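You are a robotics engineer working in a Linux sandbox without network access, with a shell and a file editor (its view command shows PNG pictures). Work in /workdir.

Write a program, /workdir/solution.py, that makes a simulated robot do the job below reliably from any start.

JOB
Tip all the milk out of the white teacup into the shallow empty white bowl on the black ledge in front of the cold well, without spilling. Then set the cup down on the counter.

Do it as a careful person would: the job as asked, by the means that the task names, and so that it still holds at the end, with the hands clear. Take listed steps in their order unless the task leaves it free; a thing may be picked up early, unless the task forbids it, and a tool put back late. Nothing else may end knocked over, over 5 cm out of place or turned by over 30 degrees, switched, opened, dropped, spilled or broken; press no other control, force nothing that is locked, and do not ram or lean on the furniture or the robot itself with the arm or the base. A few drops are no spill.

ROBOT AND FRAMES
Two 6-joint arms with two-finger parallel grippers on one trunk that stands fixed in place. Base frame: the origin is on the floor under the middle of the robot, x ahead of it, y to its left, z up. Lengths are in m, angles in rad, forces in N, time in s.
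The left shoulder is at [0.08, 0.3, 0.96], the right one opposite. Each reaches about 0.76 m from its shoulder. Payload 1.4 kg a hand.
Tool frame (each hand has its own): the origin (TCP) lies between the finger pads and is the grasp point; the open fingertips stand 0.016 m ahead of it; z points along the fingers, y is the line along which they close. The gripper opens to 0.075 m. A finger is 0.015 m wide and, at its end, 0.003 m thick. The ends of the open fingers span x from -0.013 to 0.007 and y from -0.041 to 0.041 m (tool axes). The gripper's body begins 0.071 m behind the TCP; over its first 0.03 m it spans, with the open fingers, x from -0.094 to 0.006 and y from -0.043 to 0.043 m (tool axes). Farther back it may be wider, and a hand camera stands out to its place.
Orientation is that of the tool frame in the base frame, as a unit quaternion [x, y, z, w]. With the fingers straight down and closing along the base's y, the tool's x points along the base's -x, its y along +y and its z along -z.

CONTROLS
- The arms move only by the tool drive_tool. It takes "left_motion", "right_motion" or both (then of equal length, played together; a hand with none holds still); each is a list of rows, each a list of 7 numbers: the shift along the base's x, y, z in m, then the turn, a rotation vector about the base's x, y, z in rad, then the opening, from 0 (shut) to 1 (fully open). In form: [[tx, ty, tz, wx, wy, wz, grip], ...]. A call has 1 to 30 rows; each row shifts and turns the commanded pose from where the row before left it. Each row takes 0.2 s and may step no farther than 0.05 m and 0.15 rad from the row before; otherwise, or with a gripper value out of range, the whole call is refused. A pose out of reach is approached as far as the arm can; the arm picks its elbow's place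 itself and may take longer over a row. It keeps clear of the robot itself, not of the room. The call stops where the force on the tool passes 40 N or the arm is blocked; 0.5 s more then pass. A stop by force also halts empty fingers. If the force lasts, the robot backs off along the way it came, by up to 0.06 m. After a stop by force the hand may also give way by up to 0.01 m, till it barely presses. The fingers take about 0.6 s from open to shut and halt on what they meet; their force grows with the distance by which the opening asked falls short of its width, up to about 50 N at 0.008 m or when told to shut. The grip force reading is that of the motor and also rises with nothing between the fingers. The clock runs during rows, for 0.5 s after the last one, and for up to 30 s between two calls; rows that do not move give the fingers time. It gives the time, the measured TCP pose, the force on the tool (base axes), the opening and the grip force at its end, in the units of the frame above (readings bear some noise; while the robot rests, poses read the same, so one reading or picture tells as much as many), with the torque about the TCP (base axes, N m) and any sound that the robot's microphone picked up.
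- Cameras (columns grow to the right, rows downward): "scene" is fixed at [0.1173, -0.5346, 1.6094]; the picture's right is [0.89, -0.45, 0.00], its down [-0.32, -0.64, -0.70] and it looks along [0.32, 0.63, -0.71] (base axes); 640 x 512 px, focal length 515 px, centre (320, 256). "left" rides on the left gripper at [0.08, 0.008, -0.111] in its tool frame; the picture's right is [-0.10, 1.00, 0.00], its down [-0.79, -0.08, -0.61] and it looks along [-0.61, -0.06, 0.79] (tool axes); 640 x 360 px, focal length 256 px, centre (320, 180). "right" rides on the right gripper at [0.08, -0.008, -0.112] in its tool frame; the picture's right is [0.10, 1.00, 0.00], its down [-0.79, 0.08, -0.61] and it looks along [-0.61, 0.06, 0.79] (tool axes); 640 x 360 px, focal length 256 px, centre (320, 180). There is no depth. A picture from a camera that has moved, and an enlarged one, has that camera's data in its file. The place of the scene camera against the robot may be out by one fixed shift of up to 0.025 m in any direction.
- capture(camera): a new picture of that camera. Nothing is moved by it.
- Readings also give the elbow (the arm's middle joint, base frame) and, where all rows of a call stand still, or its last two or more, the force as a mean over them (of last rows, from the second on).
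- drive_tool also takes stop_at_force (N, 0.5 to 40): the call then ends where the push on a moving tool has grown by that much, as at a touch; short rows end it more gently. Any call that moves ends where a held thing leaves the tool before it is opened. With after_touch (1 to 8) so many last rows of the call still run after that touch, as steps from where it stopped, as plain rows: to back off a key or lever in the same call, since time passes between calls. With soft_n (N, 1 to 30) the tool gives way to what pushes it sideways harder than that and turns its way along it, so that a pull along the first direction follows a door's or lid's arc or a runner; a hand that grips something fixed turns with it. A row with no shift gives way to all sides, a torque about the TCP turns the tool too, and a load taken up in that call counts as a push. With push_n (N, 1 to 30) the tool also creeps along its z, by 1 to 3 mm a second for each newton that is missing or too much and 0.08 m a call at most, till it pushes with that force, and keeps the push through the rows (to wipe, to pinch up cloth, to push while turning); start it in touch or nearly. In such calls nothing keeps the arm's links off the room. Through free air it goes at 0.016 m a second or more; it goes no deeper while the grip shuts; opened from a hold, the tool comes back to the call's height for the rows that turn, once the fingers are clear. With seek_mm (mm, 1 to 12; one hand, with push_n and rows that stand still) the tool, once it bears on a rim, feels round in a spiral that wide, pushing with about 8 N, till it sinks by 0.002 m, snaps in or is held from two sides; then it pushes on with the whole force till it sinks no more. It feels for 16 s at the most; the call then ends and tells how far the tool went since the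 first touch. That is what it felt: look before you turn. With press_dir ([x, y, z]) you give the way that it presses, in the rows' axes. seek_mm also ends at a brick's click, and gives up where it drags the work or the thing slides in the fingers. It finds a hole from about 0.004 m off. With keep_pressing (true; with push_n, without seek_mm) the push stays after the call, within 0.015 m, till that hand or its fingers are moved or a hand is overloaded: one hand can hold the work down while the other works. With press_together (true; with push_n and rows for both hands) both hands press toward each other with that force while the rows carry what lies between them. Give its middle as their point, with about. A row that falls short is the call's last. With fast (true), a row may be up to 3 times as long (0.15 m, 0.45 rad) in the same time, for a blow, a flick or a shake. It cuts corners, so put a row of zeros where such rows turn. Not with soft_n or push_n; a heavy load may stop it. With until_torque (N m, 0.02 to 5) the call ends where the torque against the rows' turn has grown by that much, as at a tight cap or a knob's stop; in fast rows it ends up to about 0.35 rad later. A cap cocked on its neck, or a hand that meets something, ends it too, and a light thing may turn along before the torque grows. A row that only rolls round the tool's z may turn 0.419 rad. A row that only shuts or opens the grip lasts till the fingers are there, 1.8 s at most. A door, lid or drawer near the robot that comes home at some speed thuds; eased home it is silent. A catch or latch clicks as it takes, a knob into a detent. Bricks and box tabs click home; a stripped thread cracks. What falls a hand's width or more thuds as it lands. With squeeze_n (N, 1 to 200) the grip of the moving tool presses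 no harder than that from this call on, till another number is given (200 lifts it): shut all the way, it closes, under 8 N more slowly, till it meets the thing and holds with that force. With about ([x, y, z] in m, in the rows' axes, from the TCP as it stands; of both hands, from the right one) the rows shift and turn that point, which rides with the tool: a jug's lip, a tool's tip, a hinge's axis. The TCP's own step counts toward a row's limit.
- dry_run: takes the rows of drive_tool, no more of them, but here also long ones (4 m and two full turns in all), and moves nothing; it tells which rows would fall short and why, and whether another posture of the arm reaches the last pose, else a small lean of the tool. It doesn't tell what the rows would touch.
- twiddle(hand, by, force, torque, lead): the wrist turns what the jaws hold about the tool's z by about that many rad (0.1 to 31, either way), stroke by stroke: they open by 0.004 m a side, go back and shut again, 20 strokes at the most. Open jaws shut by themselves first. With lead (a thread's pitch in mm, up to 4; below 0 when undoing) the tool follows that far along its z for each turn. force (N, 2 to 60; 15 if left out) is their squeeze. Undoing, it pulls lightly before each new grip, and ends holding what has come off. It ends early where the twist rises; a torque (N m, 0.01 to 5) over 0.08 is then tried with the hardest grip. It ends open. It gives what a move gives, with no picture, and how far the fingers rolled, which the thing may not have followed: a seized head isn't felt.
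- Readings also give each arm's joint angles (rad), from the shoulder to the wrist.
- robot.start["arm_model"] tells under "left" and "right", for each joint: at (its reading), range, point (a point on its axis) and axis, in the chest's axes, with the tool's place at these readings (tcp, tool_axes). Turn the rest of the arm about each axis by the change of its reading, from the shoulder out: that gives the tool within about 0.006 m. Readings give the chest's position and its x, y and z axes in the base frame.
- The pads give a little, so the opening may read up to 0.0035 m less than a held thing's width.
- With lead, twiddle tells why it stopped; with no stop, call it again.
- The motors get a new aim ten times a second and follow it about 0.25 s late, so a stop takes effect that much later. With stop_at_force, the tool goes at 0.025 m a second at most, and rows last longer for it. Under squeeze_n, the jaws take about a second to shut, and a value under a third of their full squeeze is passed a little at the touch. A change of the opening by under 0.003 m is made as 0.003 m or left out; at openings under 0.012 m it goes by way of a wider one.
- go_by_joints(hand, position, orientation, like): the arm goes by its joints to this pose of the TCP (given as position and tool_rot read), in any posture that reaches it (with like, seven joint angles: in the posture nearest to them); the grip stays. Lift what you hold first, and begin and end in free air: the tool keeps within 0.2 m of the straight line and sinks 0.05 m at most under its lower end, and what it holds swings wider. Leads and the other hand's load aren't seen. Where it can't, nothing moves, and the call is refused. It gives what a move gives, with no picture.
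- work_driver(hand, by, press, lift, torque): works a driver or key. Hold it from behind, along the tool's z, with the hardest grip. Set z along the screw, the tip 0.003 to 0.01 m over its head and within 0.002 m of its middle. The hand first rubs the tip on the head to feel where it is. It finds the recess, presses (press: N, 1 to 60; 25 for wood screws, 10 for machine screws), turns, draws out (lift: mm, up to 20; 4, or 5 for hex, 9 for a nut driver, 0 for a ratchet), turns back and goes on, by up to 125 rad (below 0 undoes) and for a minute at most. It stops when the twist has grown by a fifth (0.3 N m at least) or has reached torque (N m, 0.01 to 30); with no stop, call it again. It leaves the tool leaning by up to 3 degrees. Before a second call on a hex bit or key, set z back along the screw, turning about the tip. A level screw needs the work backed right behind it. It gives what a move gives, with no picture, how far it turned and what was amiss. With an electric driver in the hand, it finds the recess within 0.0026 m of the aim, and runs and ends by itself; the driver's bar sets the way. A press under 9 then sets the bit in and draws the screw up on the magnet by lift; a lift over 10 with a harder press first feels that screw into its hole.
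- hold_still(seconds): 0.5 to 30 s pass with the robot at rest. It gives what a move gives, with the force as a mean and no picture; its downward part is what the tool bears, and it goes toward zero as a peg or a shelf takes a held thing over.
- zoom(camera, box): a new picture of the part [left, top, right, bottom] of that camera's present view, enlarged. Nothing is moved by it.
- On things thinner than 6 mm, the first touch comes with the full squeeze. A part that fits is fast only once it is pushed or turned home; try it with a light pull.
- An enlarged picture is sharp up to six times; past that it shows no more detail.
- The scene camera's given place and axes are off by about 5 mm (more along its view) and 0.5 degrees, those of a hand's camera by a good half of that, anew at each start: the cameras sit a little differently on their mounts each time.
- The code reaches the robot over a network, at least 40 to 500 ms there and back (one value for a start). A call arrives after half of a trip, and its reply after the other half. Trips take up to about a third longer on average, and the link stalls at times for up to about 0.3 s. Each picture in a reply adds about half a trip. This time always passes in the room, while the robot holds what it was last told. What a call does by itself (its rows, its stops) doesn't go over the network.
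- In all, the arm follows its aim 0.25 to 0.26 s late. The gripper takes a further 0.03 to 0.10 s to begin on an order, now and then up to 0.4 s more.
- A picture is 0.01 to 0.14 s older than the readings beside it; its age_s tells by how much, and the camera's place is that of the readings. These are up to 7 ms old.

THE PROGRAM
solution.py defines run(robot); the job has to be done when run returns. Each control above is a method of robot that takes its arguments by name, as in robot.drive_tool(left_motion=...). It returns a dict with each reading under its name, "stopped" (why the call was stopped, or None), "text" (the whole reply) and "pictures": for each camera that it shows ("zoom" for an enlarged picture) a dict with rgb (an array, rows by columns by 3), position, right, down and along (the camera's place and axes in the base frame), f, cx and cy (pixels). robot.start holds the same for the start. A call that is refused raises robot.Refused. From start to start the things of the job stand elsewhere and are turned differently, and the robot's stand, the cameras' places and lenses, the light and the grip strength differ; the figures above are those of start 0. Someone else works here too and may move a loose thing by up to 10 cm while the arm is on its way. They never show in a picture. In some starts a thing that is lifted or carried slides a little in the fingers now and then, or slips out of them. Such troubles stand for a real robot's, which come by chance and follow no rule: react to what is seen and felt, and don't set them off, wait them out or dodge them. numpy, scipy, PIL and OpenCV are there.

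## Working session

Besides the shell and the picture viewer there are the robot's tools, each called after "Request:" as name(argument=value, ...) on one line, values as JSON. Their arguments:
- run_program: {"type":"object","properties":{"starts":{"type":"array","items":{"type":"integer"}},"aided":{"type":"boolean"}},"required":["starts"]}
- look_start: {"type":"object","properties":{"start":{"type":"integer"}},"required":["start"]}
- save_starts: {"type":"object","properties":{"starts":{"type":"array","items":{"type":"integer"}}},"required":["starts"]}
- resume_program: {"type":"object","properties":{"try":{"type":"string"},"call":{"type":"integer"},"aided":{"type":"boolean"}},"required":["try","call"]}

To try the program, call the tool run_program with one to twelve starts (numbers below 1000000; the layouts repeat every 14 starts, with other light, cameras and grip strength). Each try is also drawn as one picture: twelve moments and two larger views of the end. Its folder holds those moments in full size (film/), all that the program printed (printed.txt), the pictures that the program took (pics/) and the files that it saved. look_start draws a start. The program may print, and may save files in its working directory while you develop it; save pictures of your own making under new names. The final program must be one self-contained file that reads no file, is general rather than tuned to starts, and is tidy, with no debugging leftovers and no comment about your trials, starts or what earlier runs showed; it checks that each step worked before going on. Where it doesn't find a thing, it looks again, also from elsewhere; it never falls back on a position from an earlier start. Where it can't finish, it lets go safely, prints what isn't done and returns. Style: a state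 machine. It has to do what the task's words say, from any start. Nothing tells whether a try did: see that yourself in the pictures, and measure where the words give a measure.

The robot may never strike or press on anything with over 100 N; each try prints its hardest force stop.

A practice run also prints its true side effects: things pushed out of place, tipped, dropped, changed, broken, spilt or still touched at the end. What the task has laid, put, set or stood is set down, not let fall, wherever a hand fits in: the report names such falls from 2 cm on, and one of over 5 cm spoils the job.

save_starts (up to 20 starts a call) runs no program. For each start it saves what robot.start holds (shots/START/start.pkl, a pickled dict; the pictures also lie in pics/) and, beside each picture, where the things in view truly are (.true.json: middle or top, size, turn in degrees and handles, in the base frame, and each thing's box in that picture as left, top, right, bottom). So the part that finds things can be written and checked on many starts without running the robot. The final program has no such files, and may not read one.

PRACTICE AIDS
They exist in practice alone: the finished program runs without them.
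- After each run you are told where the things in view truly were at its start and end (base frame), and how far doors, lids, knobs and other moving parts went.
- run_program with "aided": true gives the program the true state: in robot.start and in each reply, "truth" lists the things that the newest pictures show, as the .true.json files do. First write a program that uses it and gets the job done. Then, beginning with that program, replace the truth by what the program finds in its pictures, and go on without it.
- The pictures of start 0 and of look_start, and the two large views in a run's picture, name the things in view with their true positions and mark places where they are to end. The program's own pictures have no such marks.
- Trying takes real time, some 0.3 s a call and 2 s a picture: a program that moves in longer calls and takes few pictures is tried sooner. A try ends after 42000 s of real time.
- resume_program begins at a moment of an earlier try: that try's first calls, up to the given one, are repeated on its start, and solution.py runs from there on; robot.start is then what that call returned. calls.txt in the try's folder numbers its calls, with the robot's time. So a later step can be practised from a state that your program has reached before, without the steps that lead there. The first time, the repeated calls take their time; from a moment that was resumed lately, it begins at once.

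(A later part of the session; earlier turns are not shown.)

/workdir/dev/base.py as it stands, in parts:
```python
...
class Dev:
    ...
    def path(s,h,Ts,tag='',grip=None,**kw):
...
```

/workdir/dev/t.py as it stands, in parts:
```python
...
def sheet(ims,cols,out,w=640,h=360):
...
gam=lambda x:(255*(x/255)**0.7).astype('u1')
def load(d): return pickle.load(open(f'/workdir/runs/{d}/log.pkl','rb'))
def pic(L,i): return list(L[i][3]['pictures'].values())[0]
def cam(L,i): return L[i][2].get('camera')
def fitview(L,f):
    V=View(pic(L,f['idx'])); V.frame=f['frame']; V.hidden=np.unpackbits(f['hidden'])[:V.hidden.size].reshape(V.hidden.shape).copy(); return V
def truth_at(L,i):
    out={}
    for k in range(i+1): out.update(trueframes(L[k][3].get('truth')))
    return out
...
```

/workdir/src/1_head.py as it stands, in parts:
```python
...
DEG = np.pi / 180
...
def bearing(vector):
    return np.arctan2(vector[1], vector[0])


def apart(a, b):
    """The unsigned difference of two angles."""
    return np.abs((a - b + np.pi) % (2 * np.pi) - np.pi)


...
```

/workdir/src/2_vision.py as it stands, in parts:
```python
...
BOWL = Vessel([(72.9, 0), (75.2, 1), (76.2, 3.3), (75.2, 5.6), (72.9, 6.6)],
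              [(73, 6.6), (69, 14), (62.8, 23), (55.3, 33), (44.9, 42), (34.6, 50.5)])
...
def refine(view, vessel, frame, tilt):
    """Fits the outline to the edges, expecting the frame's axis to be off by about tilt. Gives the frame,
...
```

Request:
run_program(starts=[33,34,35,36,37,39,40,41], aided=true)

```text
start 33: the program ran to its end; ended at 113 s after 59 calls; force stops 0; side effects: none; picture: runs/011_start33/film.png
truly, at the start (base frame, m): teacup middle [0.556, -0.091, 0.941], turned 139.0 degrees; spare bowl middle [0.533, 0.109, 0.935], turned 19.0 degrees; cold well thermostat middle [0.347, 0.26, 0.8], turned to -25.0 degrees (shut -75.0, open 75.0); fridge thermostat middle [0.405, -0.256, 0.8], turned to -25.0 degrees (shut -75.0, open 75.0); cooling switch middle [0.345, 0.346, 0.802], turned to 10.0 degrees (shut -10.0, open 10.0); fridge switch middle [0.403, -0.171, 0.802], turned to 10.0 degrees (shut -10.0, open 10.0); canopy light switch middle [0.336, 0.42, 0.802], turned to 10.0 degrees (shut -10.0, open 10.0); butter portion middle [0.728, 0.156, 0.823], turned 116.0 degrees
truly, at the end (base frame, m): teacup middle [0.564, -0.088, 0.941], turned 137.0 degrees; spare bowl middle [0.533, 0.109, 0.935], turned 19.0 degrees; fridge thermostat middle [0.405, -0.256, 0.8], turned to -25.0 degrees (shut -75.0, open 75.0); cooling switch middle [0.345, 0.346, 0.802], turned to 10.0 degrees (shut -10.0, open 10.0); cold well thermostat middle [0.347, 0.26, 0.8], turned to -25.0 degrees (shut -75.0, open 75.0); fridge switch middle [0.403, -0.171, 0.802], turned to 10.0 degrees (shut -10.0, open 10.0); canopy light switch middle [0.336, 0.42, 0.802], turned to 10.0 degrees (shut -10.0, open 10.0)
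truly, parts that move: cold well thermostat turns from -75 (shut) to 75 (open) degrees: -25 at the start, -25 to -25 on the way, -25 at the end; fridge thermostat turns from -75 (shut) to 75 (open) degrees: -25 at the start, -25 to -25 on the way, -25 at the end; cooling switch turns from -10 (shut) to 10 (open) degrees: 10 at the start, 10 to 10 on the way, 10 at the end; fridge switch turns from -10 (shut) to 10 (open) degrees: 10 at the start, 10 to 10 on the way, 10 at the end; canopy light switch turns from -10 (shut) to 10 (open) degrees: 10 at the start, 10 to 10 on the way, 10 at the end
Done: the milk is in the bowl, the cup is set down.
surv0 choo1 insp7 hove14 stra20 pinc22 lift25 carr27 aim29 pois31 tip33 drai35 righ38 brin39 set_43 rele47 with48 fini50

start 34: the program ran to its end; ended at 86 s after 59 calls; force stops 0; side effects: none; picture: runs/011_start34/film.png
truly, at the start (base frame, m): teacup middle [0.47, -0.205, 0.924], turned 173.0 degrees; spare bowl middle [0.541, -0.052, 0.917], turned 123.0 degrees; fridge switch middle [0.349, -0.26, 0.785], turned to 10.0 degrees (shut -10.0, open 10.0); fridge thermostat middle [0.331, -0.344, 0.783], turned to -25.0 degrees (shut -75.0, open 75.0); cooling switch middle [0.412, 0.256, 0.785], turned to 10.0 degrees (shut -10.0, open 10.0); canopy light switch middle [0.421, 0.33, 0.785], turned to 10.0 degrees (shut -10.0, open 10.0); cold well thermostat middle [0.394, 0.172, 0.783], turned to -25.0 degrees (shut -75.0, open 75.0); foil lid middle [0.682, -0.242, 0.82], its own corners [[0.654, -0.242, 0.822], [0.688, -0.271, 0.829], [0.711, -0.241, 0.818], [0.677, -0.214, 0.812]], 100% lying open; cream cheese portion middle [0.687, -0.215, 0.782], turned -138.0 degrees;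 foil lid middle [0.692, -0.216, 0.788], its own corners [[0.7, -0.188, 0.785], [0.671, -0.212, 0.811], [0.685, -0.244, 0.792], [0.712, -0.219, 0.768]], 90% lying open; foil lid middle [0.707, -0.202, 0.824], its own corners [[0.683, -0.2, 0.809], [0.696, -0.218, 0.848], [0.732, -0.204, 0.839], [0.717, -0.186, 0.802]], 64% lying open; foil lid middle [0.712, -0.242, 0.821], its own corners [[0.7, -0.256, 0.843], [0.728, -0.221, 0.837], [0.725, -0.229, 0.799], [0.697, -0.262, 0.806]], 21% lying open; foil lid middle [0.709, -0.211, 0.804], its own corners [[0.68, -0.213, 0.804], [0.715, -0.237, 0.821], [0.738, -0.209, 0.805], [0.703, -0.188, 0.789]], 100% lying open; foil lid middle [0.71, -0.172, 0.818], its own corners [[0.692, -0.15, 0.811], [0.692, -0.196, 0.809], [0.728, -0.193, 0.825], [0.726, -0.15, 0.827]], 100% lying open; cream cheese portion middle [0.718, -0.247, 0.821], turned 50.0 degrees; cream cheese portion middle [0.713, -0.171, 0.811], turned -88.0 degrees
truly, at the end (base frame, m): teacup middle [0.48, -0.204, 0.924], turned 172.0 degrees; spare bowl middle [0.541, -0.052, 0.917], turned 123.0 degrees; fridge switch middle [0.349, -0.26, 0.785], turned to 10.0 degrees (shut -10.0, open 10.0); fridge thermostat middle [0.331, -0.344, 0.783], turned to -25.0 degrees (shut -75.0, open 75.0); foil lid middle [0.682, -0.242, 0.82], its own corners [[0.654, -0.242, 0.822], [0.688, -0.271, 0.829], [0.711, -0.241, 0.818], [0.677, -0.214, 0.812]], 100% lying open; foil lid middle [0.712, -0.242, 0.821], its own corners [[0.7, -0.256, 0.843], [0.728, -0.221, 0.837], [0.725, -0.229, 0.799], [0.697, -0.262, 0.806]], 21% lying open; foil lid middle [0.707, -0.202, 0.824], its own corners [[0.683, -0.2, 0.809], [0.696, -0.218, 0.848], [0.732, -0.204, 0.839],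 [0.717, -0.186, 0.802]], 64% lying open; cream cheese portion middle [0.718, -0.247, 0.821], turned 50.0 degrees; foil lid middle [0.73, -0.267, 0.814], its own corners [[0.71, -0.25, 0.801], [0.71, -0.287, 0.828], [0.749, -0.284, 0.827], [0.748, -0.248, 0.802]], 98% lying open; foil lid middle [0.692, -0.216, 0.788], its own corners [[0.7, -0.188, 0.785], [0.671, -0.212, 0.811], [0.685, -0.244, 0.792], [0.712, -0.219, 0.768]], 90% lying open; foil lid middle [0.709, -0.211, 0.804], its own corners [[0.68, -0.213, 0.804], [0.715, -0.237, 0.821], [0.738, -0.209, 0.805], [0.703, -0.188, 0.789]], 100% lying open; foil lid middle [0.71, -0.172, 0.818], its own corners [[0.692, -0.15, 0.811], [0.692, -0.196, 0.809], [0.728, -0.193, 0.825], [0.726, -0.15, 0.827]], 100% lying open; cream cheese portion middle [0.687, -0.215, 0.782], turned -138.0 degrees; cream cheese portion middle [0.713, -0.171, 0.811], turned -88.0 degrees; foil lid middle [0.744, -0.221, 0.818], its own corners [[0.751, -0.193, 0.817], [0.727, -0.222, 0.793], [0.737, -0.249, 0.82], [0.76, -0.22, 0.842]], 69% lying open; cream cheese portion middle [0.751, -0.223, 0.814], turned -128.0 degrees
truly, parts that move: fridge switch turns from -10 (shut) to 10 (open) degrees: 10 at the start, 10 to 10 on the way, 10 at the end; fridge thermostat turns from -75 (shut) to 75 (open) degrees: -25 at the start, -25 to -25 on the way, -25 at the end; cooling switch turns from -10 (shut) to 10 (open) degrees: 10 at the start, 10 to 10 on the way, 10 at the end; canopy light switch turns from -10 (shut) to 10 (open) degrees: 10 at the start, 10 to 10 on the way, 10 at the end; cold well thermostat turns from -75 (shut) to 75 (open) degrees: -25 at the start, -25 to -25 on the way, -25 at the end
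Done: the milk is in the bowl, the cup is set down.
surv0 choo1 insp7 hove14 stra20 pinc22 lift25 carr27 aim29 pois31 tip33 drai35 righ38 brin39 set_43 rele47 with48 fini50

start 35: the program ran to its end; ended at 107 s after 61 calls; force stops 0; side effects: none; picture: runs/011_start35/film.png
truly, at the start (base frame, m): teacup middle [0.56, -0.025, 0.933], turned -37.0 degrees; spare bowl middle [0.527, 0.16, 0.927], turned -170.0 degrees; cold well thermostat middle [0.411, 0.315, 0.792], turned to -25.0 degrees (shut -75.0, open 75.0); cooling switch middle [0.415, 0.4, 0.794], turned to 10.0 degrees (shut -10.0, open 10.0); fridge thermostat middle [0.431, -0.205, 0.792], turned to -25.0 degrees (shut -75.0, open 75.0); canopy light switch middle [0.413, 0.475, 0.794], turned to 10.0 degrees (shut -10.0, open 10.0); fridge switch middle [0.435, -0.119, 0.794], turned to 10.0 degrees (shut -10.0, open 10.0)
truly, at the end (base frame, m): teacup middle [0.569, -0.021, 0.933], turned -36.0 degrees; spare bowl middle [0.528, 0.16, 0.927], turned -170.0 degrees; fridge thermostat middle [0.431, -0.205, 0.792], turned to -25.0 degrees (shut -75.0, open 75.0); fridge switch middle [0.435, -0.119, 0.794], turned to 10.0 degrees (shut -10.0, open 10.0)
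truly, parts that move: cold well thermostat turns from -75 (shut) to 75 (open) degrees: -25 at the start, -25 to -25 on the way, -25 at the end; cooling switch turns from -10 (shut) to 10 (open) degrees: 10 at the start, 10 to 10 on the way, 10 at the end; fridge thermostat turns from -75 (shut) to 75 (open) degrees: -25 at the start, -25 to -25 on the way, -25 at the end; canopy light switch turns from -10 (shut) to 10 (open) degrees: 10 at the start, 10 to 10 on the way, 10 at the end; fridge switch turns from -10 (shut) to 10 (open) degrees: 10 at the start, 10 to 10 on the way, 10 at the end
Done: the milk is in the bowl, the cup is set down.
surv0 choo1 insp7 hove14 stra20 pinc23 lift26 carr28 aim30 pois32 tip34 drai36 righ39 brin40 set_44 rele49 with50 fini52

start 36: the program ran to its end; ended at 87 s after 61 calls; force stops 0; side effects: none; picture: runs/011_start36/film.png
truly, at the start (base frame, m): teacup middle [0.588, -0.083, 0.938], turned 3.0 degrees; spare bowl middle [0.56, 0.084, 0.932], turned 135.0 degrees; cold well thermostat middle [0.382, 0.275, 0.797], turned to -25.0 degrees (shut -75.0, open 75.0); fridge thermostat middle [0.374, -0.245, 0.797], turned to -25.0 degrees (shut -75.0, open 75.0); cooling switch middle [0.39, 0.36, 0.799], turned to 10.0 degrees (shut -10.0, open 10.0); fridge switch middle [0.383, -0.16, 0.799], turned to 10.0 degrees (shut -10.0, open 10.0); canopy light switch middle [0.391, 0.435, 0.799], turned to 10.0 degrees (shut -10.0, open 10.0); serving fork middle [0.733, 0.236, 0.79], turned -107.0 degrees
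truly, at the end (base frame, m): teacup middle [0.603, -0.079, 0.938], turned -4.0 degrees; spare bowl middle [0.56, 0.084, 0.932], turned 135.0 degrees; serving fork middle [0.733, 0.236, 0.79], turned -107.0 degrees
truly, parts that move: cold well thermostat turns from -75 (shut) to 75 (open) degrees: -25 at the start, -25 to -25 on the way, -25 at the end; fridge thermostat turns from -75 (shut) to 75 (open) degrees: -25 at the start, -25 to -25 on the way, -25 at the end; cooling switch turns from -10 (shut) to 10 (open) degrees: 10 at the start, 10 to 10 on the way, 10 at the end; fridge switch turns from -10 (shut) to 10 (open) degrees: 10 at the start, 10 to 10 on the way, 10 at the end; canopy light switch turns from -10 (shut) to 10 (open) degrees: 10 at the start, 10 to 10 on the way, 10 at the end
Done: the milk is in the bowl, the cup is set down.
surv0 choo1 insp7 hove14 stra20 pinc23 lift26 carr28 aim30 pois32 tip34 drai36 righ39 brin40 set_44 rele49 with50 fini52

start 37: the program ran to its end; ended at 104 s after 72 calls; force stops 0; side effects: teacup tipped; spilled 76 ml or g; something was spilt; picture: runs/011_start37/film.png
truly, at the start (base frame, m): teacup middle [0.459, -0.131, 0.931], turned 149.0 degrees; spare bowl middle [0.434, 0.056, 0.924], turned 107.0 degrees; fridge thermostat middle [0.349, -0.304, 0.79], turned to -25.0 degrees (shut -75.0, open 75.0); cooling switch middle [0.369, 0.301, 0.792], turned to 10.0 degrees (shut -10.0, open 10.0); fridge switch middle [0.358, -0.219, 0.792], turned to 10.0 degrees (shut -10.0, open 10.0); cold well thermostat middle [0.36, 0.216, 0.79], turned to -25.0 degrees (shut -75.0, open 75.0); canopy light switch middle [0.371, 0.376, 0.792], turned to 10.0 degrees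 (shut -10.0, open 10.0); serving fork middle [0.711, 0.175, 0.783], turned -108.0 degrees
truly, at the end (base frame, m): teacup middle [0.411, -0.162, 0.929], turned 106.0 degrees; spare bowl middle [0.434, 0.056, 0.924], turned 107.0 degrees; fridge thermostat middle [0.349, -0.304, 0.79], turned to -25.0 degrees (shut -75.0, open 75.0); fridge switch middle [0.358, -0.219, 0.792], turned to 10.0 degrees (shut -10.0, open 10.0)
truly, parts that move: fridge thermostat turns from -75 (shut) to 75 (open) degrees: -25 at the start, -25 to -25 on the way, -25 at the end; cooling switch turns from -10 (shut) to 10 (open) degrees: 10 at the start, 10 to 10 on the way, 10 at the end; fridge switch turns from -10 (shut) to 10 (open) degrees: 10 at the start, 10 to 10 on the way, 10 at the end; cold well thermostat turns from -75 (shut) to 75 (open) degrees: -25 at the start, -25 to -25 on the way, -25 at the end; canopy light switch turns from -10 (shut) to 10 (open) degrees: 10 at the start, 10 to 10 on the way, 10 at the end
  ! 31 carry ['stopped in row 6 (right hand): the held thing left the tool; the commanded pose is now the measured one']
Setback in carry: the right arm was stopped (stopped in row 6 (right hand): the held thing left the tool; the commanded pose is now the measured one).
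The cup is not to be seen from anywhere.
Not done: the milk is not all in the bowl.
surv0 choo1 insp7 hove14 stra20 pinc24 lift27 carr29 rele31 with32 insp34 surv52 fini70

start 39: the program ran to its end; ended at 120 s after 66 calls; force stops 0; side effects: none; picture: runs/011_start39/film.png
truly, at the start (base frame, m): teacup middle [0.51, -0.208, 0.935], turned -84.0 degrees; spare bowl middle [0.477, -0.013, 0.928], turned -66.0 degrees; fridge thermostat middle [0.358, -0.327, 0.794], turned to -25.0 degrees (shut -75.0, open 75.0); fridge switch middle [0.373, -0.243, 0.796], turned to 10.0 degrees (shut -10.0, open 10.0); cooling switch middle [0.425, 0.274, 0.796], turned to 10.0 degrees (shut -10.0, open 10.0); canopy light switch middle [0.432, 0.349, 0.796], turned to 10.0 degrees (shut -10.0, open 10.0); cold well thermostat middle [0.409, 0.19, 0.794], turned to -25.0 degrees (shut -75.0, open 75.0); foil lid middle [0.707, -0.217, 0.831], its own corners [[0.678, -0.218, 0.833], [0.713, -0.246, 0.84], [0.735, -0.216, 0.829], [0.7, -0.19, 0.823]], 100% lying open; foil lid middle [0.736, -0.217, 0.832], its own corners [[0.724, -0.231, 0.854], [0.752, -0.196, 0.848], [0.749, -0.203, 0.81], [0.722, -0.237, 0.817]], 21% lying open; foil lid middle [0.73, -0.177, 0.835], its own corners [[0.706, -0.175, 0.82], [0.72, -0.193, 0.859], [0.755, -0.178, 0.85], [0.74, -0.161, 0.813]], 64% lying open; cream cheese portion middle [0.732, -0.183, 0.831], turned -49.0 degrees; cream cheese portion middle [0.743, -0.222, 0.832], turned 52.0 degrees; foil lid middle [0.733, -0.186, 0.815], its own corners [[0.704, -0.189, 0.815], [0.739, -0.212, 0.832], [0.761, -0.183, 0.816], [0.726, -0.163, 0.8]], 100% lying open
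truly, at the end (base frame, m): teacup middle [0.517, -0.209, 0.935], turned -89.0 degrees; spare bowl middle [0.477, -0.013, 0.928], turned -66.0 degrees; fridge switch middle [0.373, -0.243, 0.796], turned to 10.0 degrees (shut -10.0, open 10.0); fridge thermostat middle [0.358, -0.327, 0.794], turned to -25.0 degrees (shut -75.0, open 75.0); cooling switch middle [0.425, 0.274, 0.796], turned to 10.0 degrees (shut -10.0, open 10.0); canopy light switch middle [0.432, 0.349, 0.796], turned to 10.0 degrees (shut -10.0, open 10.0); cold well thermostat middle [0.409, 0.19, 0.794], turned to -25.0 degrees (shut -75.0, open 75.0); foil lid middle [0.707, -0.217, 0.831], its own corners [[0.678, -0.218, 0.833], [0.713, -0.246, 0.84], [0.735, -0.216, 0.829], [0.7, -0.19, 0.823]], 100% lying open; foil lid middle [0.736, -0.217, 0.832], its own corners [[0.724, -0.231, 0.854], [0.752, -0.196, 0.848], [0.749, -0.203, 0.81], [0.722, -0.237, 0.817]], 21% lying open; foil lid middle [0.73, -0.177, 0.835], its own corners [[0.706, -0.175, 0.82], [0.72, -0.193, 0.859], [0.755, -0.178, 0.85], [0.74, -0.161, 0.813]], 64% lying open; cream cheese portion middle [0.743, -0.222, 0.832], turned 52.0 degrees; cream cheese portion middle [0.732, -0.183, 0.831], turned -49.0 degrees; foil lid middle [0.754, -0.241, 0.825], its own corners [[0.735, -0.225, 0.812], [0.735, -0.262, 0.839], [0.774, -0.258, 0.838], [0.772, -0.223, 0.813]], 98% lying open; side plate middle [0.595, 0.659, 0.944], turned -101.0 degrees; foil lid middle [0.733, -0.186, 0.815], its own corners [[0.704, -0.189, 0.815], [0.739, -0.212, 0.832], [0.761, -0.183, 0.816], [0.726, -0.163, 0.8]], 100% lying open; side plate middle [0.595, 0.659, 0.938], turned -106.0 degrees
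truly, parts that move: fridge thermostat turns from -75 (shut) to 75 (open) degrees: -25 at the start, -25 to -25 on the way, -25 at the end; fridge switch turns from -10 (shut) to 10 (open) degrees: 10 at the start, 10 to 10 on the way, 10 at the end; cooling switch turns from -10 (shut) to 10 (open) degrees: 10 at the start, 10 to 10 on the way, 10 at the end; canopy light switch turns from -10 (shut) to 10 (open) degrees: 10 at the start, 10 to 10 on the way, 10 at the end; cold well thermostat turns from -75 (shut) to 75 (open) degrees: -25 at the start, -25 to -25 on the way, -25 at the end
Done: the milk is in the bowl, the cup is set down.
surv0 choo1 insp7 hove14 stra20 stra24 pinc27 lift30 carr32 aim35 pois37 tip39 drai41 righ44 brin45 set_50 rele54 with55 fini57

start 40: the program ran to its end; ended at 83 s after 61 calls; force stops 0; side effects: none; picture: runs/011_start40/film.png
truly, at the start (base frame, m): teacup middle [0.522, -0.191, 0.933], turned 85.0 degrees; spare bowl middle [0.515, 0.027, 0.927], turned 142.0 degrees; cooling switch middle [0.448, 0.282, 0.795], turned to 10.0 degrees (shut -10.0, open 10.0); fridge thermostat middle [0.373, -0.319, 0.792], turned to -25.0 degrees (shut -75.0, open 75.0); canopy light switch middle [0.457, 0.356, 0.795], turned to 10.0 degrees (shut -10.0, open 10.0); cold well thermostat middle [0.431, 0.198, 0.792], turned to -25.0 degrees (shut -75.0, open 75.0); fridge switch middle [0.39, -0.235, 0.795], turned to 10.0 degrees (shut -10.0, open 10.0); serving fork middle [0.777, 0.125, 0.786], turned -113.0 degrees; foil lid middle [0.723, -0.213, 0.83], its own corners [[0.695, -0.214, 0.831], [0.729, -0.242, 0.839], [0.752, -0.212, 0.828], [0.717, -0.186, 0.822]], 100% lying open
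truly, at the end (base frame, m): teacup middle [0.531, -0.19, 0.933], turned 84.0 degrees; spare bowl middle [0.515, 0.027, 0.927], turned 142.0 degrees; canopy light switch middle [0.457, 0.356, 0.795], turned to 10.0 degrees (shut -10.0, open 10.0); fridge thermostat middle [0.373, -0.319, 0.792], turned to -25.0 degrees (shut -75.0, open 75.0); fridge switch middle [0.39, -0.235, 0.795], turned to 10.0 degrees (shut -10.0, open 10.0); foil lid middle [0.723, -0.213, 0.83], its own corners [[0.695, -0.214, 0.831], [0.729, -0.242, 0.839], [0.752, -0.212, 0.828], [0.717, -0.186, 0.822]], 100% lying open
truly, parts that move: cooling switch turns from -10 (shut) to 10 (open) degrees: 10 at the start, 10 to 10 on the way, 10 at the end; fridge thermostat turns from -75 (shut) to 75 (open) degrees: -25 at the start, -25 to -25 on the way, -25 at the end; canopy light switch turns from -10 (shut) to 10 (open) degrees: 10 at the start, 10 to 10 on the way, 10 at the end; cold well thermostat turns from -75 (shut) to 75 (open) degrees: -25 at the start, -25 to -25 on the way, -25 at the end; fridge switch turns from -10 (shut) to 10 (open) degrees: 10 at the start, 10 to 10 on the way, 10 at the end
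Done: the milk is in the bowl, the cup is set down.
surv0 choo1 insp7 hove14 stra20 pinc24 lift27 carr29 aim31 pois33 tip35 drai37 righ40 brin41 set_45 rele49 with50 fini52

start 41: the program ran to its end; ended at 95 s after 65 calls; force stops 0; side effects: none; picture: runs/011_start41/film.png
truly, at the start (base frame, m): teacup middle [0.611, -0.084, 0.931], turned 2.0 degrees; spare bowl middle [0.596, 0.11, 0.925], turned -168.0 degrees; fridge thermostat middle [0.444, -0.226, 0.79], turned to -25.0 degrees (shut -75.0, open 75.0); cold well thermostat middle [0.425, 0.293, 0.79], turned to -25.0 degrees (shut -75.0, open 75.0); cooling switch middle [0.43, 0.379, 0.792], turned to 10.0 degrees (shut -10.0, open 10.0); fridge switch middle [0.448, -0.141, 0.792], turned to 10.0 degrees (shut -10.0, open 10.0); canopy light switch middle [0.427, 0.453, 0.792], turned to 10.0 degrees (shut -10.0, open 10.0); foil lid middle [0.775, -0.07, 0.827], its own corners [[0.747, -0.075, 0.829], [0.785, -0.098, 0.836], [0.803, -0.065, 0.825], [0.765, -0.044, 0.819]], 100% lying open
truly, at the end (base frame, m): teacup middle [0.62, -0.08, 0.931], turned -1.0 degrees; spare bowl middle [0.596, 0.11, 0.925], turned -168.0 degrees; cold well thermostat middle [0.425, 0.293, 0.79], turned to -25.0 degrees (shut -75.0, open 75.0); cooling switch middle [0.43, 0.379, 0.792], turned to 10.0 degrees (shut -10.0, open 10.0); fridge thermostat middle [0.444, -0.226, 0.79], turned to -25.0 degrees (shut -75.0, open 75.0); canopy light switch middle [0.427, 0.453, 0.792], turned to 10.0 degrees (shut -10.0, open 10.0); fridge switch middle [0.448, -0.141, 0.792], turned to 10.0 degrees (shut -10.0, open 10.0)
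truly, parts that move: fridge thermostat turns from -75 (shut) to 75 (open) degrees: -25 at the start, -25 to -25 on the way, -25 at the end; cold well thermostat turns from -75 (shut) to 75 (open) degrees: -25 at the start, -25 to -25 on the way, -25 at the end; cooling switch turns from -10 (shut) to 10 (open) degrees: 10 at the start, 10 to 10 on the way, 10 at the end; fridge switch turns from -10 (shut) to 10 (open) degrees: 10 at the start, 10 to 10 on the way, 10 at the end; canopy light switch turns from -10 (shut) to 10 (open) degrees: 10 at the start, 10 to 10 on the way, 10 at the end
Done: the milk is in the bowl, the cup is set down.
surv0 choo1 insp7 hove14 stra20 stra24 pinc28 lift31 carr33 aim35 pois37 tip39 drai41 righ44 brin45 set_49 rele53 with54 fini56
```

```bash
cd /workdir; python3 dev/pour.py 011_start37 20 34; cd dev; python3 - <<'EOF'
from t import *
L,F,S=load('011_start37')
for i in (25,26,28,31): print(i,L[i][3]['text'][:0], {k:v for k,v in L[i][3].items() if k.startswith('right') or k=='time_s'})
print(np.array(L[31][2]['right_motion'])[:9]*1000)
print(L[31][3]['text'][-700:])
EOF
```

```text
    20 l bowl [ 0 -5  1] [3.3 1.5] a0.92 v1.00
21 strad 30.5 n 6 miss [1 0 1] [0 0 0] str 0.0 op 29.4 F [0 1 3] cup [ 459 -131  931] 0 bowl [434  56 949]
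22 strad 31.7 n 3 miss [ 1  0 -2] [0 0 0] str 0.0 op 29.4 F [0 1 1] cup [ 459 -131  931] 0 bowl [434  56 949]
23 strad 32.9 n 3 miss [ 0  0 -3] [0 0 0] str 0.0 op 29.4 F [0 0 0] cup [ 459 -131  931] 0 bowl [434  56 949]
    24 r cup hold [-3.9 42.9  2.9] axis [-53.4   6.6 -35.8] tilt 2 depth -6.4 a0.90 v0.73
25 pinch 34.2 n 1 miss [0 1 0] [0 0 0] str 0.0 op 12.7 F [2 2 0] cup [ 458 -131  931] 0 bowl [434  56 949]
26 pinch 35.6 n 3 miss [0 2 1] [1 0 0] str 0.0 op 6.2 F [2 2 1] cup [ 457 -132  931] 0 bowl [434  56 949]
    27 r cup hold [-1.9 40.9  2.4] axis [-54.3   8.  -34.5] tilt 1 depth -6.0 a0.76 v0.65
28 lift 38.2 n 8 miss [-10  -6 -20] [-2  3  0] str 0.0 op 4.3 F [-1 -1 -4] cup [ 449 -135  944] 6 bowl [434  56 949]
    29 r cup hold [ 3.6 42.  11. ] axis [-56.7   6.  -32.6] tilt 6 depth 4.6 a0.94 v0.73
    30 l bowl [ 0 -6  1] [3.3 1.6] a0.90 v1.00
31 carry 40.9 n 25 miss [  48 -152    5] [ 13   6 -74] str 0.0 op 0.0 F [ 0  0 -1] cup [ 411 -162  929] 58 bowl [434  56 949]
32 relea 42.1 n 2 miss [0 0 0] [0 0 0] str 0.0 op 30.0 F [1 0 0] cup [ 411 -162  929] 58 bowl [434  56 949]
33 withd 44.0 n 6 miss [4 0 2] [0 0 0] str 0.0 op 30.0 F [3 1 2] cup [ 411 -162  929] 58 bowl [434  56 949]
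    34 r cup hold [ 70.   15.3 101.4] axis [-51.9   6.2 -37.5] tilt 3 depth 115.0 a0.79 v0.27
25  {'time_s': 34.2, 'right_position': [0.4659, -0.1771, 0.9608], 'right_tool_rot': [0.026, 0.877, 0.033, 0.479], 'right_wrist_force': [2.4, 1.9, 0.1], 'right_mean force': [2.61, 1.44, 0.81], 'right_ft_torque': [-0.03, 0.04, -0.06], 'right_opening': 0.0127, 'right_grip_force': 0.1, 'right_joint angles': [0.375, -0.014, 0.0, 2.211, -0.03, 1.85, 0.284], 'right_elbow': [0.075, -0.294, 1.2241], "right joints allow a turn about the tool's z of": [1.745, -2.443]}
26  {'time_s': 35.6, 'right_position': [0.4661, -0.1756, 0.9616], 'right_tool_rot': [0.026, 0.877, 0.039, 0.478], 'right_wrist_force': [1.8, 1.8, 1.1], 'right_mean force': [1.48, 0.97, 0.89], 'right_ft_torque': [0.05, 0.26, 0.04], 'right_opening': 0.0062, 'right_grip_force': 51.9, 'right_joint angles': [0.374, -0.014, 0.0, 2.21, -0.031, 1.841, 0.288], 'right_elbow': [0.075, -0.294, 1.2241], "right joints allow a turn about the tool's z of": [1.745, -2.443]}
28  {'time_s': 38.2, 'right_position': [0.4559, -0.1818, 0.9864], 'right_tool_rot': [0.017, 0.891, 0.022, 0.452], 'right_wrist_force': [-0.6, -0.9, -4.3], 'right_ft_torque': [-0.18, -0.06, -0.05], 'right_opening': 0.0043, 'right_grip_force': 52.1, 'right_joint angles': [0.372, -0.058, 0.0, 2.1, 0.188, 1.845, 0.274], 'right_elbow': [0.065, -0.2978, 1.224], "right joints allow a turn about the tool's z of": [1.745, -2.443]}
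31  {'time_s': 40.9, 'right_position': [0.4635, -0.1776, 1.0591], 'right_tool_rot': [0.018, 0.88, 0.035, 0.474], 'right_wrist_force': [0.0, 0.0, -0.7], 'right_ft_torque': [-0.05, 0.01, -0.01], 'right_opening': 0.0, 'right_grip_force': 40.2, 'right_joint angles': [0.37, -0.087, 0.0, 1.876, 0.386, 1.834, 0.272], 'right_elbow': [0.057, -0.301, 1.2228], "right joints allow a turn about the tool's z of": [1.745, -2.269]}
[[ 0.   0.   5.3  0.   0.   0.   0. ]
 [ 0.   0.  10.5 -0.   0.   0.   0. ]
 [ 0.  -0.  15.8  0.   0.   0.   0. ]
 [ 0.   0.  15.8 -0.   0.   0.   0. ]
 [-0.2  0.8 14.3 -0.9 -0.7  6.6  0. ]
 [-2.1  8.2  0.3 -9.  -7.1 68.2  0. ]
 [-2.1  8.2  0.3 -9.  -7.1 68.2  0. ]
 [-2.1  8.2  0.3 -9.  -7.1 68.2  0. ]
 [-2.1  8.2  0.3 -9.  -7.1 68.2  0. ]]
_grip_force: 0.0
left_joint angles: [-0.747, 0.07, 0.0, 1.363, 1.335, 0.599, -1.129]
left_elbow: [0.0878, 0.3258, 1.2229]
right_position: [0.4635, -0.1776, 1.0591]
right_tool_rot: [0.018, 0.88, 0.035, 0.474]
right_wrist_force: [0.0, 0.0, -0.7]
right_ft_torque: [-0.05, 0.01, -0.01]
right_opening: 0.0
right_grip_force: 40.2
right_joint angles: [0.37, -0.087, 0.0, 1.876, 0.386, 1.834, 0.272]
right_elbow: [0.057, -0.301, 1.2228]
right joints allow a turn about the tool's z of: [1.745, -2.269]
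chest position: [0.0, -0.0001, 0.9599]
chest axes: [[1.0, 0.0, 0.0], [0.0, 1.0, 0.0], [0.0, 0.0, 1.0]]
stopped in row 6 (right hand): the held thing left the tool; the commanded pose is now the measured one
```

View /tmp/s.png

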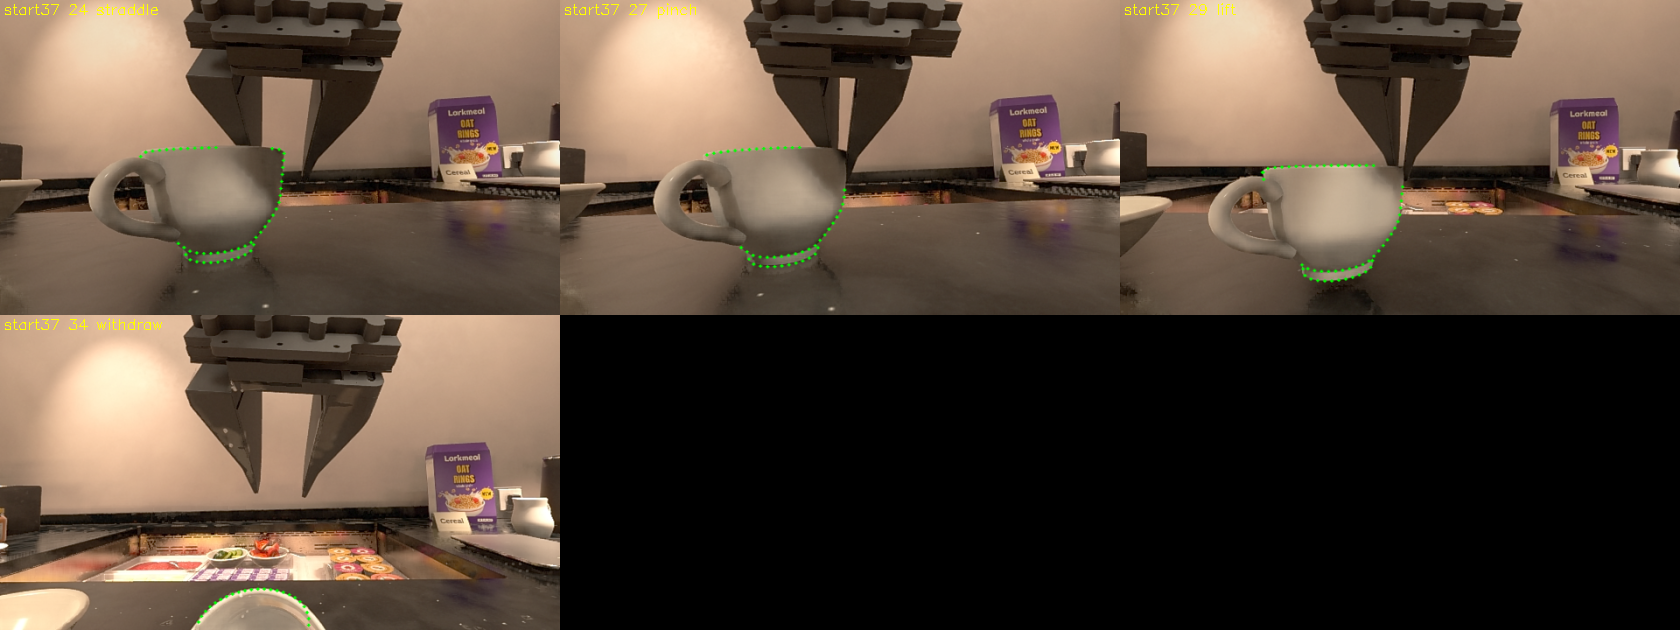

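```bash
cd /workdir/dev && cat > summ.py <<'EOF'
from t import *
I=lambda v: ','.join(str(int(x)) for x in np.rint(v))
ims=[]
for d in sys.argv[1:]:
    d=os.path.basename(d); L,F,S=load(d); h=S[-1][3]['hand']; o=[]; b=[]
    for f in F:
        if cam(L,f['idx'])!=h or f['kind']!='track': continue
        i=f['idx']; rep=[L[k][3] for k in range(i) if h+'_opening' in L[k][3]][-1]; T=f['res']; tf=truth_at(L,i)
        if f['ves']=='cup' and f['state'] in('pinch','lift','carry','aim','poise','tip','drain','bring_back'):
            if T is None: o.append(f['state'][:2]+' NONE'); continue
            H=inv(f['tool'])@T; o.append('%s %.1f/%.0f/%.1f'%(f['state'][:2],inv(H)[2,3]*1e3,np.arctan2(-H[0,2],-H[2,2])/DEG,rep[h+'_opening']*1e3))
            if f['state']=='pinch': o[-1]+=' g%.0f h%.0f'%(rep[h+'_grip_force'],apart(bearing(T[:3,0]),tf.get('yaw',0))/DEG)
        if f['ves']=='bowl' and f['state'] in('aim','tip','poise'):
            tb=tf['bowl'][:3,3] if 'bowl' in tf else f['args'][0][0][:3,3]
            b.append(f['state'][:3]+' '+I((f['args'][0][0][:3,3]-tb)*1e3)+'>'+('NONE' if T is None else I((T[:3,3]-tb)*1e3)+' a%.2f v%.2f'%refine(fitview(L,f),BOWL,T,0.01)[1:]))
    print(d[9:],h[0],' | '.join(o)); print('     ',' | '.join(b))
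    z=[i for i in range(len(L)) if L[i][0]=='finish' and L[i][1]=='zoom']
    ims+=[(gam(pic(L,i)['rgb'])[::(1 if cam(L,i)=='scene' else -1),::(1 if cam(L,i)=='scene' else -1)],d[9:]) for i in z]
if ims: sheet(ims[:12],3,'/tmp/s.png',560,315)
if ims[12:]: sheet(ims[12:24],3,'/tmp/s2.png',560,315)
EOF
python3 summ.py ../runs/010* ../runs/011*
```

```text
32 r pi -1.9/57/5.4 g59 h168 | li -2.0/56/5.4 | ai 3.5/48/4.6 | ti 2.1/48/4.6 | dr 2.9/49/4.3 | br 4.2/47/4.1
      aim -8,7,1>0,3,6 a0.89 v0.23 | tip 0,3,6>-4,28,-11 a0.63 v0.81
38 r pi -1.0/59/5.5 g57 h4 | li -0.7/59/5.4 | ai -1.1/58/5.3 | br -1.1/59/5.3 | pi -1.7/62/5.3 g57 h0 | li -1.7/62/5.3 | ai -2.1/61/5.2 | ai -1.6/62/5.2 | br -1.8/62/5.2 | pi -1.0/60/5.3 g57 h4 | li -0.7/59/5.2 | ai -1.3/58/5.0 | ti -0.8/60/5.0 | dr -1.3/59/4.9 | br -1.0/59/4.9
      aim 8,-5,-4>NONE | aim 5,-2,-4>16,33,-9 a0.79 v0.44 | aim 16,33,-9>NONE | aim 1,3,-4>3,3,4 a0.91 v0.32 | tip 3,3,4>8,9,3 a0.89 v0.30
33 r pi -2.8/56/5.3 g58 h5 | li -2.9/56/5.0 | ai -2.6/55/5.0 | ti -2.5/57/5.0 | dr -2.8/57/5.0 | br -3.6/56/5.0
      aim 6,5,-3>3,4,5 a0.98 v0.49 | tip 3,4,5>-2,7,9 a1.00 v0.24
34 r pi -2.7/56/5.7 g60 h4 | li -2.6/55/5.4 | ai -1.9/56/5.4 | ti -2.7/55/5.4 | dr -3.0/54/5.4 | br -2.5/55/5.4
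      aim 0,1,-1>1,2,9 a0.90 v0.52 | tip 1,2,9>4,2,9 a0.84 v0.42
35 r pi -3.5/62/5.7 g55 h3 | li -3.7/61/5.7 | ai -3.9/61/5.7 | ti -3.2/62/5.6 | dr -3.3/63/5.6 | br -3.2/61/5.6
      aim 2,-3,-8>13,9,-2 a0.86 v0.51 | tip 12,9,-2>11,0,-3 a0.00 v0.14
36 r pi -3.9/56/5.6 g58 h6 | li -3.8/56/5.5 | ai -2.1/54/4.9 | ti -1.8/56/4.8 | dr -0.2/56/4.8 | br -3.0/55/4.3
      aim -14,14,2>-5,5,10 a0.89 v0.59 | tip -5,5,10>1,-1,13 a1.00 v0.23
37 r pi -6.0/55/6.2 g52 h1 | li 4.6/57/4.3
      
39 r pi -1.8/56/5.2 g54 h7 | li -1.9/56/5.2 | ai -1.7/56/5.2 | ti -1.8/57/5.2 | dr -1.4/57/5.2 | br 0.5/53/4.4
      aim -4,5,1>4,-3,6 a0.92 v0.59 | tip 4,-3,6>1,4,10 a1.00 v0.79
40 r pi -5.6/56/6.1 g50 h1 | li -5.5/55/6.0 | ai -5.4/55/6.0 | ti -5.4/56/5.8 | dr -4.6/57/5.8 | br -5.2/55/5.8
      aim 1,4,-4>3,2,1 a0.86 v0.74 | tip 3,2,1>4,3,1 a1.00 v0.21
41 r pi -3.8/62/5.9 g54 h6 | li -3.9/62/5.9 | ai -4.0/61/5.9 | ti -4.5/61/5.7 | dr -3.2/64/5.5 | br -0.2/52/4.6
      aim 3,-1,-12>7,2,-7 a0.82 v0.32 | tip 7,2,-7>10,0,-7 a1.00 v0.18
```

```bash
cd /workdir/dev && python3 - <<'EOF'
from t import *
L,F,S=load('011_start37')
for i in range(26,33): 
    print(i,L[i][1],[ {k:t[k] for k in t if k not in('box','size','name')} for t in L[i][3]['truth'] if t['name']=='teacup'],[k for k in L[i][3] if not k.startswith(('left','right'))])
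EOF
sed -n 25,36p ../runs/011_start37/calls.txt | cut -c1-200; ls ../runs/011_start37 ../runs/011_start37/film
```

```text
26 drive_tool [{'centre': [0.457, -0.132, 0.931], 'yaw': 151.0, 'tilt': 0, 'foot_top_z': [0.899, 0.962], 'handles': [[0.412, -0.106, 0.94]]}] ['stopped', 'text', 'time_s', 'chest position', 'chest axes', 'truth', 'pictures']
27 capture [{'centre': [0.457, -0.132, 0.931], 'yaw': 151.0, 'tilt': 0, 'foot_top_z': [0.899, 0.962], 'handles': [[0.412, -0.106, 0.94]]}] ['stopped', 'text', 'taken', 'truth', 'pictures']
28 drive_tool [{'centre': [0.449, -0.135, 0.944], 'yaw': 144.0, 'tilt': 6, 'foot_top_z': [0.907, 0.982], 'handles': [[0.407, -0.104, 0.957]]}] ['stopped', 'text', 'time_s', 'chest position', 'chest axes', 'truth', 'pictures']
29 capture [{'centre': [0.448, -0.135, 0.944], 'yaw': 144.0, 'tilt': 6, 'foot_top_z': [0.906, 0.982], 'handles': [[0.406, -0.105, 0.957]]}] ['stopped', 'text', 'taken', 'truth', 'pictures']
30 zoom [{'centre': [0.448, -0.135, 0.944], 'yaw': 144.0, 'tilt': 6, 'foot_top_z': [0.906, 0.982], 'handles': [[0.406, -0.105, 0.957]]}] ['stopped', 'text', '1.91 times; it has an f, cx and cy of its own', 'truth', 'pictures']
31 drive_tool [{'centre': [0.411, -0.162, 0.929], 'yaw': 106.0, 'tilt': 58, 'foot_top_z': [0.855, 1.003], 'handles': [[0.39, -0.118, 0.907]]}] ['stopped', 'text', 'time_s', 'chest position', 'chest axes', 'stopped in row 6 (right hand)', 'truth', 'pictures']
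32 drive_tool [{'centre': [0.411, -0.162, 0.929], 'yaw': 106.0, 'tilt': 58, 'foot_top_z': [0.855, 1.003], 'handles': [[0.39, -0.118, 0.907]]}] ['stopped', 'text', 'time_s', 'chest position', 'chest axes', 'truth', 'pictures']
25 34.2 s drive_tool
26 35.6 s drive_tool
27 35.8 s capture
28 38.2 s drive_tool
29 38.3 s capture
30 38.6 s zoom
31 40.9 s drive_tool
32 42.1 s drive_tool
33 44.0 s drive_tool
34 44.1 s capture
35 46.7 s drive_tool
36 46.8 s capture
../runs/011_start37:
calls.txt
film
film.png
log.pkl
pics
printed.txt
solution.py

../runs/011_start37/film:
00_0s.png
01_8s.png
02_19s.png
03_30s.png
04_41s.png
05_48s.png
06_59s.png
07_63s.png
08_70s.png
09_86s.png
10_99s.png
11_104s.png
```

View /workdir/runs/011_start37/film.png

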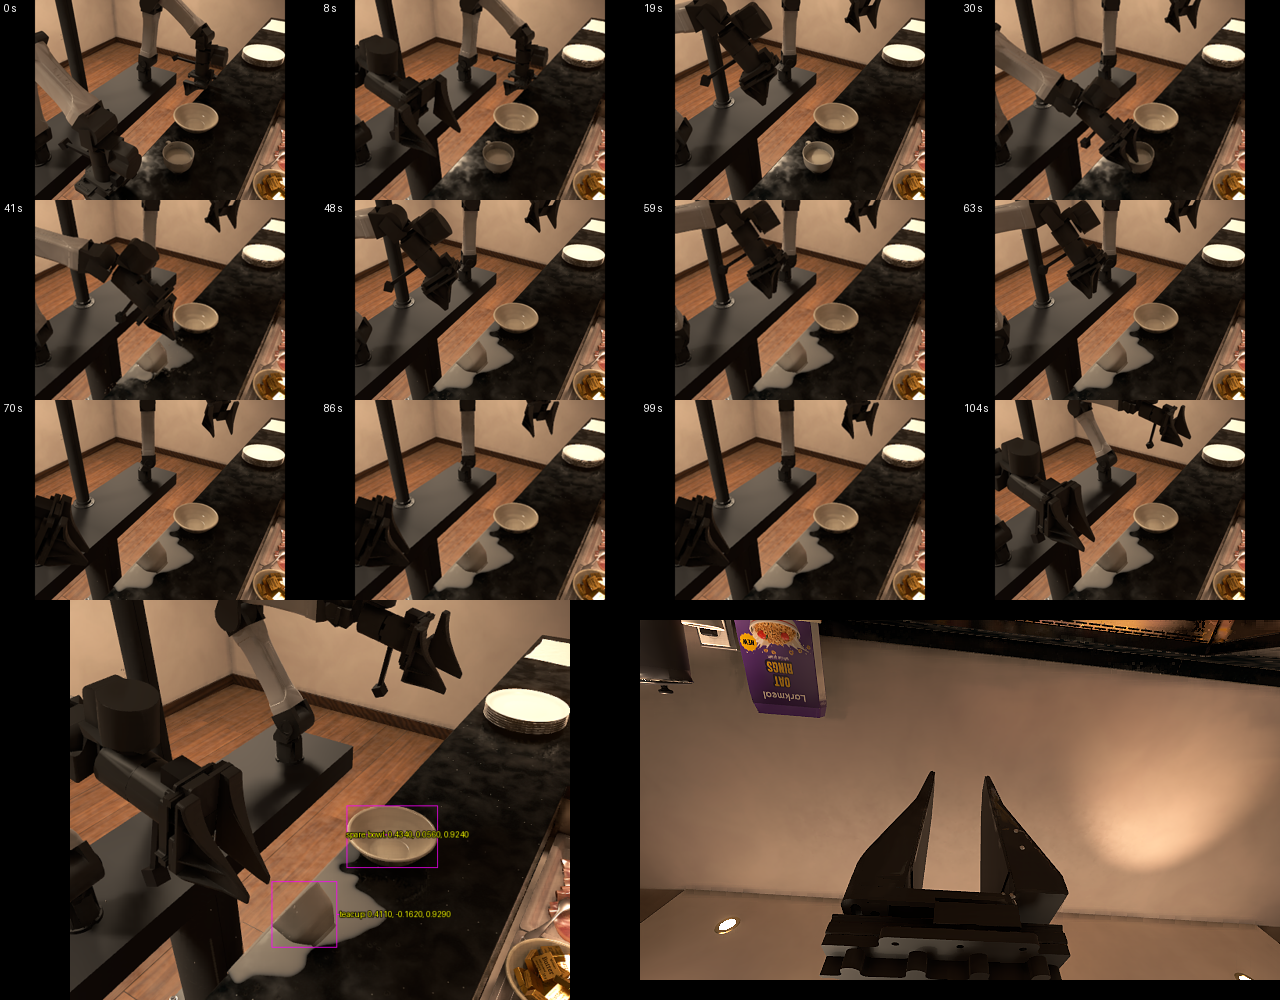

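```bash
cd /workdir/dev && cat > ops.py <<'EOF'
from t import *
for d in sys.argv[1:]:
    d=os.path.basename(d); L,F,S=load(d); h=S[-1][3]['hand']; o=[]; t0=None
    for i,(st,n,kw,rep) in enumerate(L):
        if h+'_opening' in rep and rep[h+'_opening']<0.01:
            if st=='pinch': t0=rep['time_s']
            o.append('%s%d:%.1f'%(st[:2],rep['time_s']-t0,rep[h+'_opening']*1e3))
    print(d[9:],*o)
EOF
python3 ops.py ../runs/010* ../runs/011*; python3 pour.py 011_start41 37 55;  cp /tmp/s.png /tmp/s1.png; python3 summ.py ../runs/011* >/dev/null
```

```text
32 pi0:5.4 li2:5.4 ca9:4.6 ti17:4.6 dr20:4.3 dr23:4.3 ri28:4.3 br33:4.1 se36:4.1 se37:4.1 se39:4.1
38 pi0:5.5 li2:5.4 ca8:5.3 br13:5.3 se16:5.3 se18:5.3 se19:5.3 pi0:5.3 li2:5.3 ca8:5.2 ai11:5.2 br14:5.2 br19:5.2 se22:5.2 se24:5.2 se25:5.2 se27:5.2 pi0:5.3 li2:5.2 ca8:5.0 ti15:5.0 dr18:4.9 dr21:4.9 ri27:4.9 br30:4.9 se33:4.9 se35:4.9 se37:4.9 se38:4.9
33 pi0:5.3 li3:5.0 ca10:5.0 po14:5.0 ti22:5.0 dr26:5.0 dr29:5.0 ri34:5.0 br40:5.0 se43:5.0 se45:5.0 se47:5.0 se49:5.0
34 pi0:5.7 li2:5.4 ca7:5.4 po10:5.4 ti17:5.4 dr20:5.4 dr23:5.4 ri27:5.4 br31:5.4 se34:5.4 se35:5.4 se37:5.1 se38:5.4
35 pi0:5.7 li3:5.7 ca9:5.7 po13:5.7 ti20:5.6 dr24:5.6 dr27:5.6 ri32:5.6 br37:5.6 se41:5.6 se42:5.6 se44:5.6 se46:5.6 se47:5.6
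36 pi0:5.6 li2:5.5 ca6:4.9 po9:4.9 ti16:4.8 dr19:4.8 dr22:4.8 ri26:4.8 br30:4.3 se32:4.3 se34:4.3 se35:4.3 se37:4.3 se39:4.3
37 pi0:6.2 li2:4.3 ca5:0.0
39 pi0:5.2 li3:5.2 ca8:5.2 ca13:5.2 po16:5.2 ti23:5.2 dr27:5.2 dr30:5.2 ri35:5.2 br40:5.2 br44:4.4 se48:4.4 se49:4.4 se51:4.4 se53:4.4
40 pi0:6.1 li2:6.0 ca6:6.0 po9:6.0 ti15:5.8 dr19:5.8 dr21:5.8 ri26:5.8 br30:5.8 se32:5.8 se33:5.8 se35:5.8 se36:5.8
41 pi0:5.9 li2:5.9 ca7:5.9 po10:5.9 ti16:5.7 dr19:5.5 dr22:5.5 ri27:5.5 br31:4.6 se33:4.6 se35:4.6 se36:4.6 se38:4.6
    37 r cup hold [-1.5 41.2  2.6] axis [-60.5   5.5 -28.9] tilt 12 depth -4.0 a0.76 v0.86
    37 r bowl [ 7  2 -7] [0.4 0.1] a0.82 v0.32
38 poise 52.2 n 8 miss [3 3 6] [ 0 -1  1] str 1.2 op 5.9 F [-7 -5 -5] cup [ 617   94 1004] 14 bowl [596 110 949]
    39 l bowl [12  4  9] [-0.7 -0.4] a0.91 v1.00
40 tip 58.4 n 26 miss [ 6  5 -1] [-1  1  3] str 0.1 op 5.7 F [3 2 0] cup [624 107 996] 74 bowl [596 110 949]
    41 r cup hold [-1.7 41.3  2.5] axis [-60.8   5.8 -28.6] tilt 74 depth -4.5 a0.73 v0.85
    41 r bowl [10  0 -7] [0.  0.3] a1.00 v0.18
42 drain 61.8 n 11 miss [ 3  0 11] [ 1 -1  1] str 0.4 op 5.5 F [ 0 -2  1] cup [ 609  108 1031] 109 bowl [596 110 949]
    44 r cup hold [-2.3 41.9  5.7] axis [-63.3   5.  -26.2] tilt 109 depth -3.2 a0.79 v0.86
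45 right 69.2 n 18 miss [-8  0 -6] [-3  1 -2] str 1.0 op 5.5 F [3 2 0] cup [ 606   90 1005] 14 bowl [596 110 949]
    46 l bowl [12  4  9] [-0.7 -0.4] a0.89 v1.00
47 bring 73.2 n 14 miss [ 0  0 -8] [-1  1 -1] str 0.0 op 4.6 F [10  4  1] cup [615 -82 998] 8 bowl [596 110 949]
    48 r cup hold [-0.5 41.3  4.5] axis [-51.9   3.7 -37.8] tilt 11 depth -0.2 a0.72 v0.88
    49 l bowl [12  4  9] [-0.7 -0.4] a0.91 v1.00
50 set_d 75.9 n 6 miss [-3 -1 13] [ 1 -1  0] str 0.0 op 4.6 F [-11  -3  -4] cup [609 -84 954] 1 bowl [596 110 949]
51 set_d 77.4 n 4 miss [-2  0  0] [0 0 0] str 0.0 op 4.6 F [-7 -1 -3] cup [610 -83 939] 3 bowl [596 110 949]
52 set_d 78.8 n 4 miss [2 1 6] [0 0 0] str 0.0 op 4.6 F [-2 -1  0] cup [614 -82 931] 2 bowl [596 110 949]
53 set_d 80.3 n 4 miss [ 7  3 12] [ 1 -2  0] str 0.0 op 4.6 F [4 1 4] cup [620 -80 931] 0 bowl [596 110 949]
54 relea 81.7 n 2 miss [0 0 0] [0 0 0] str 0.0 op 29.6 F [3 1 3] cup [620 -80 931] 0 bowl [596 110 949]
55 withd 84.1 n 9 miss [ -1   0 -14] [-1  2  0] str 0.0 op 29.6 F [6 3 2] cup [620 -80 931] 0 bowl [596 110 949]
```

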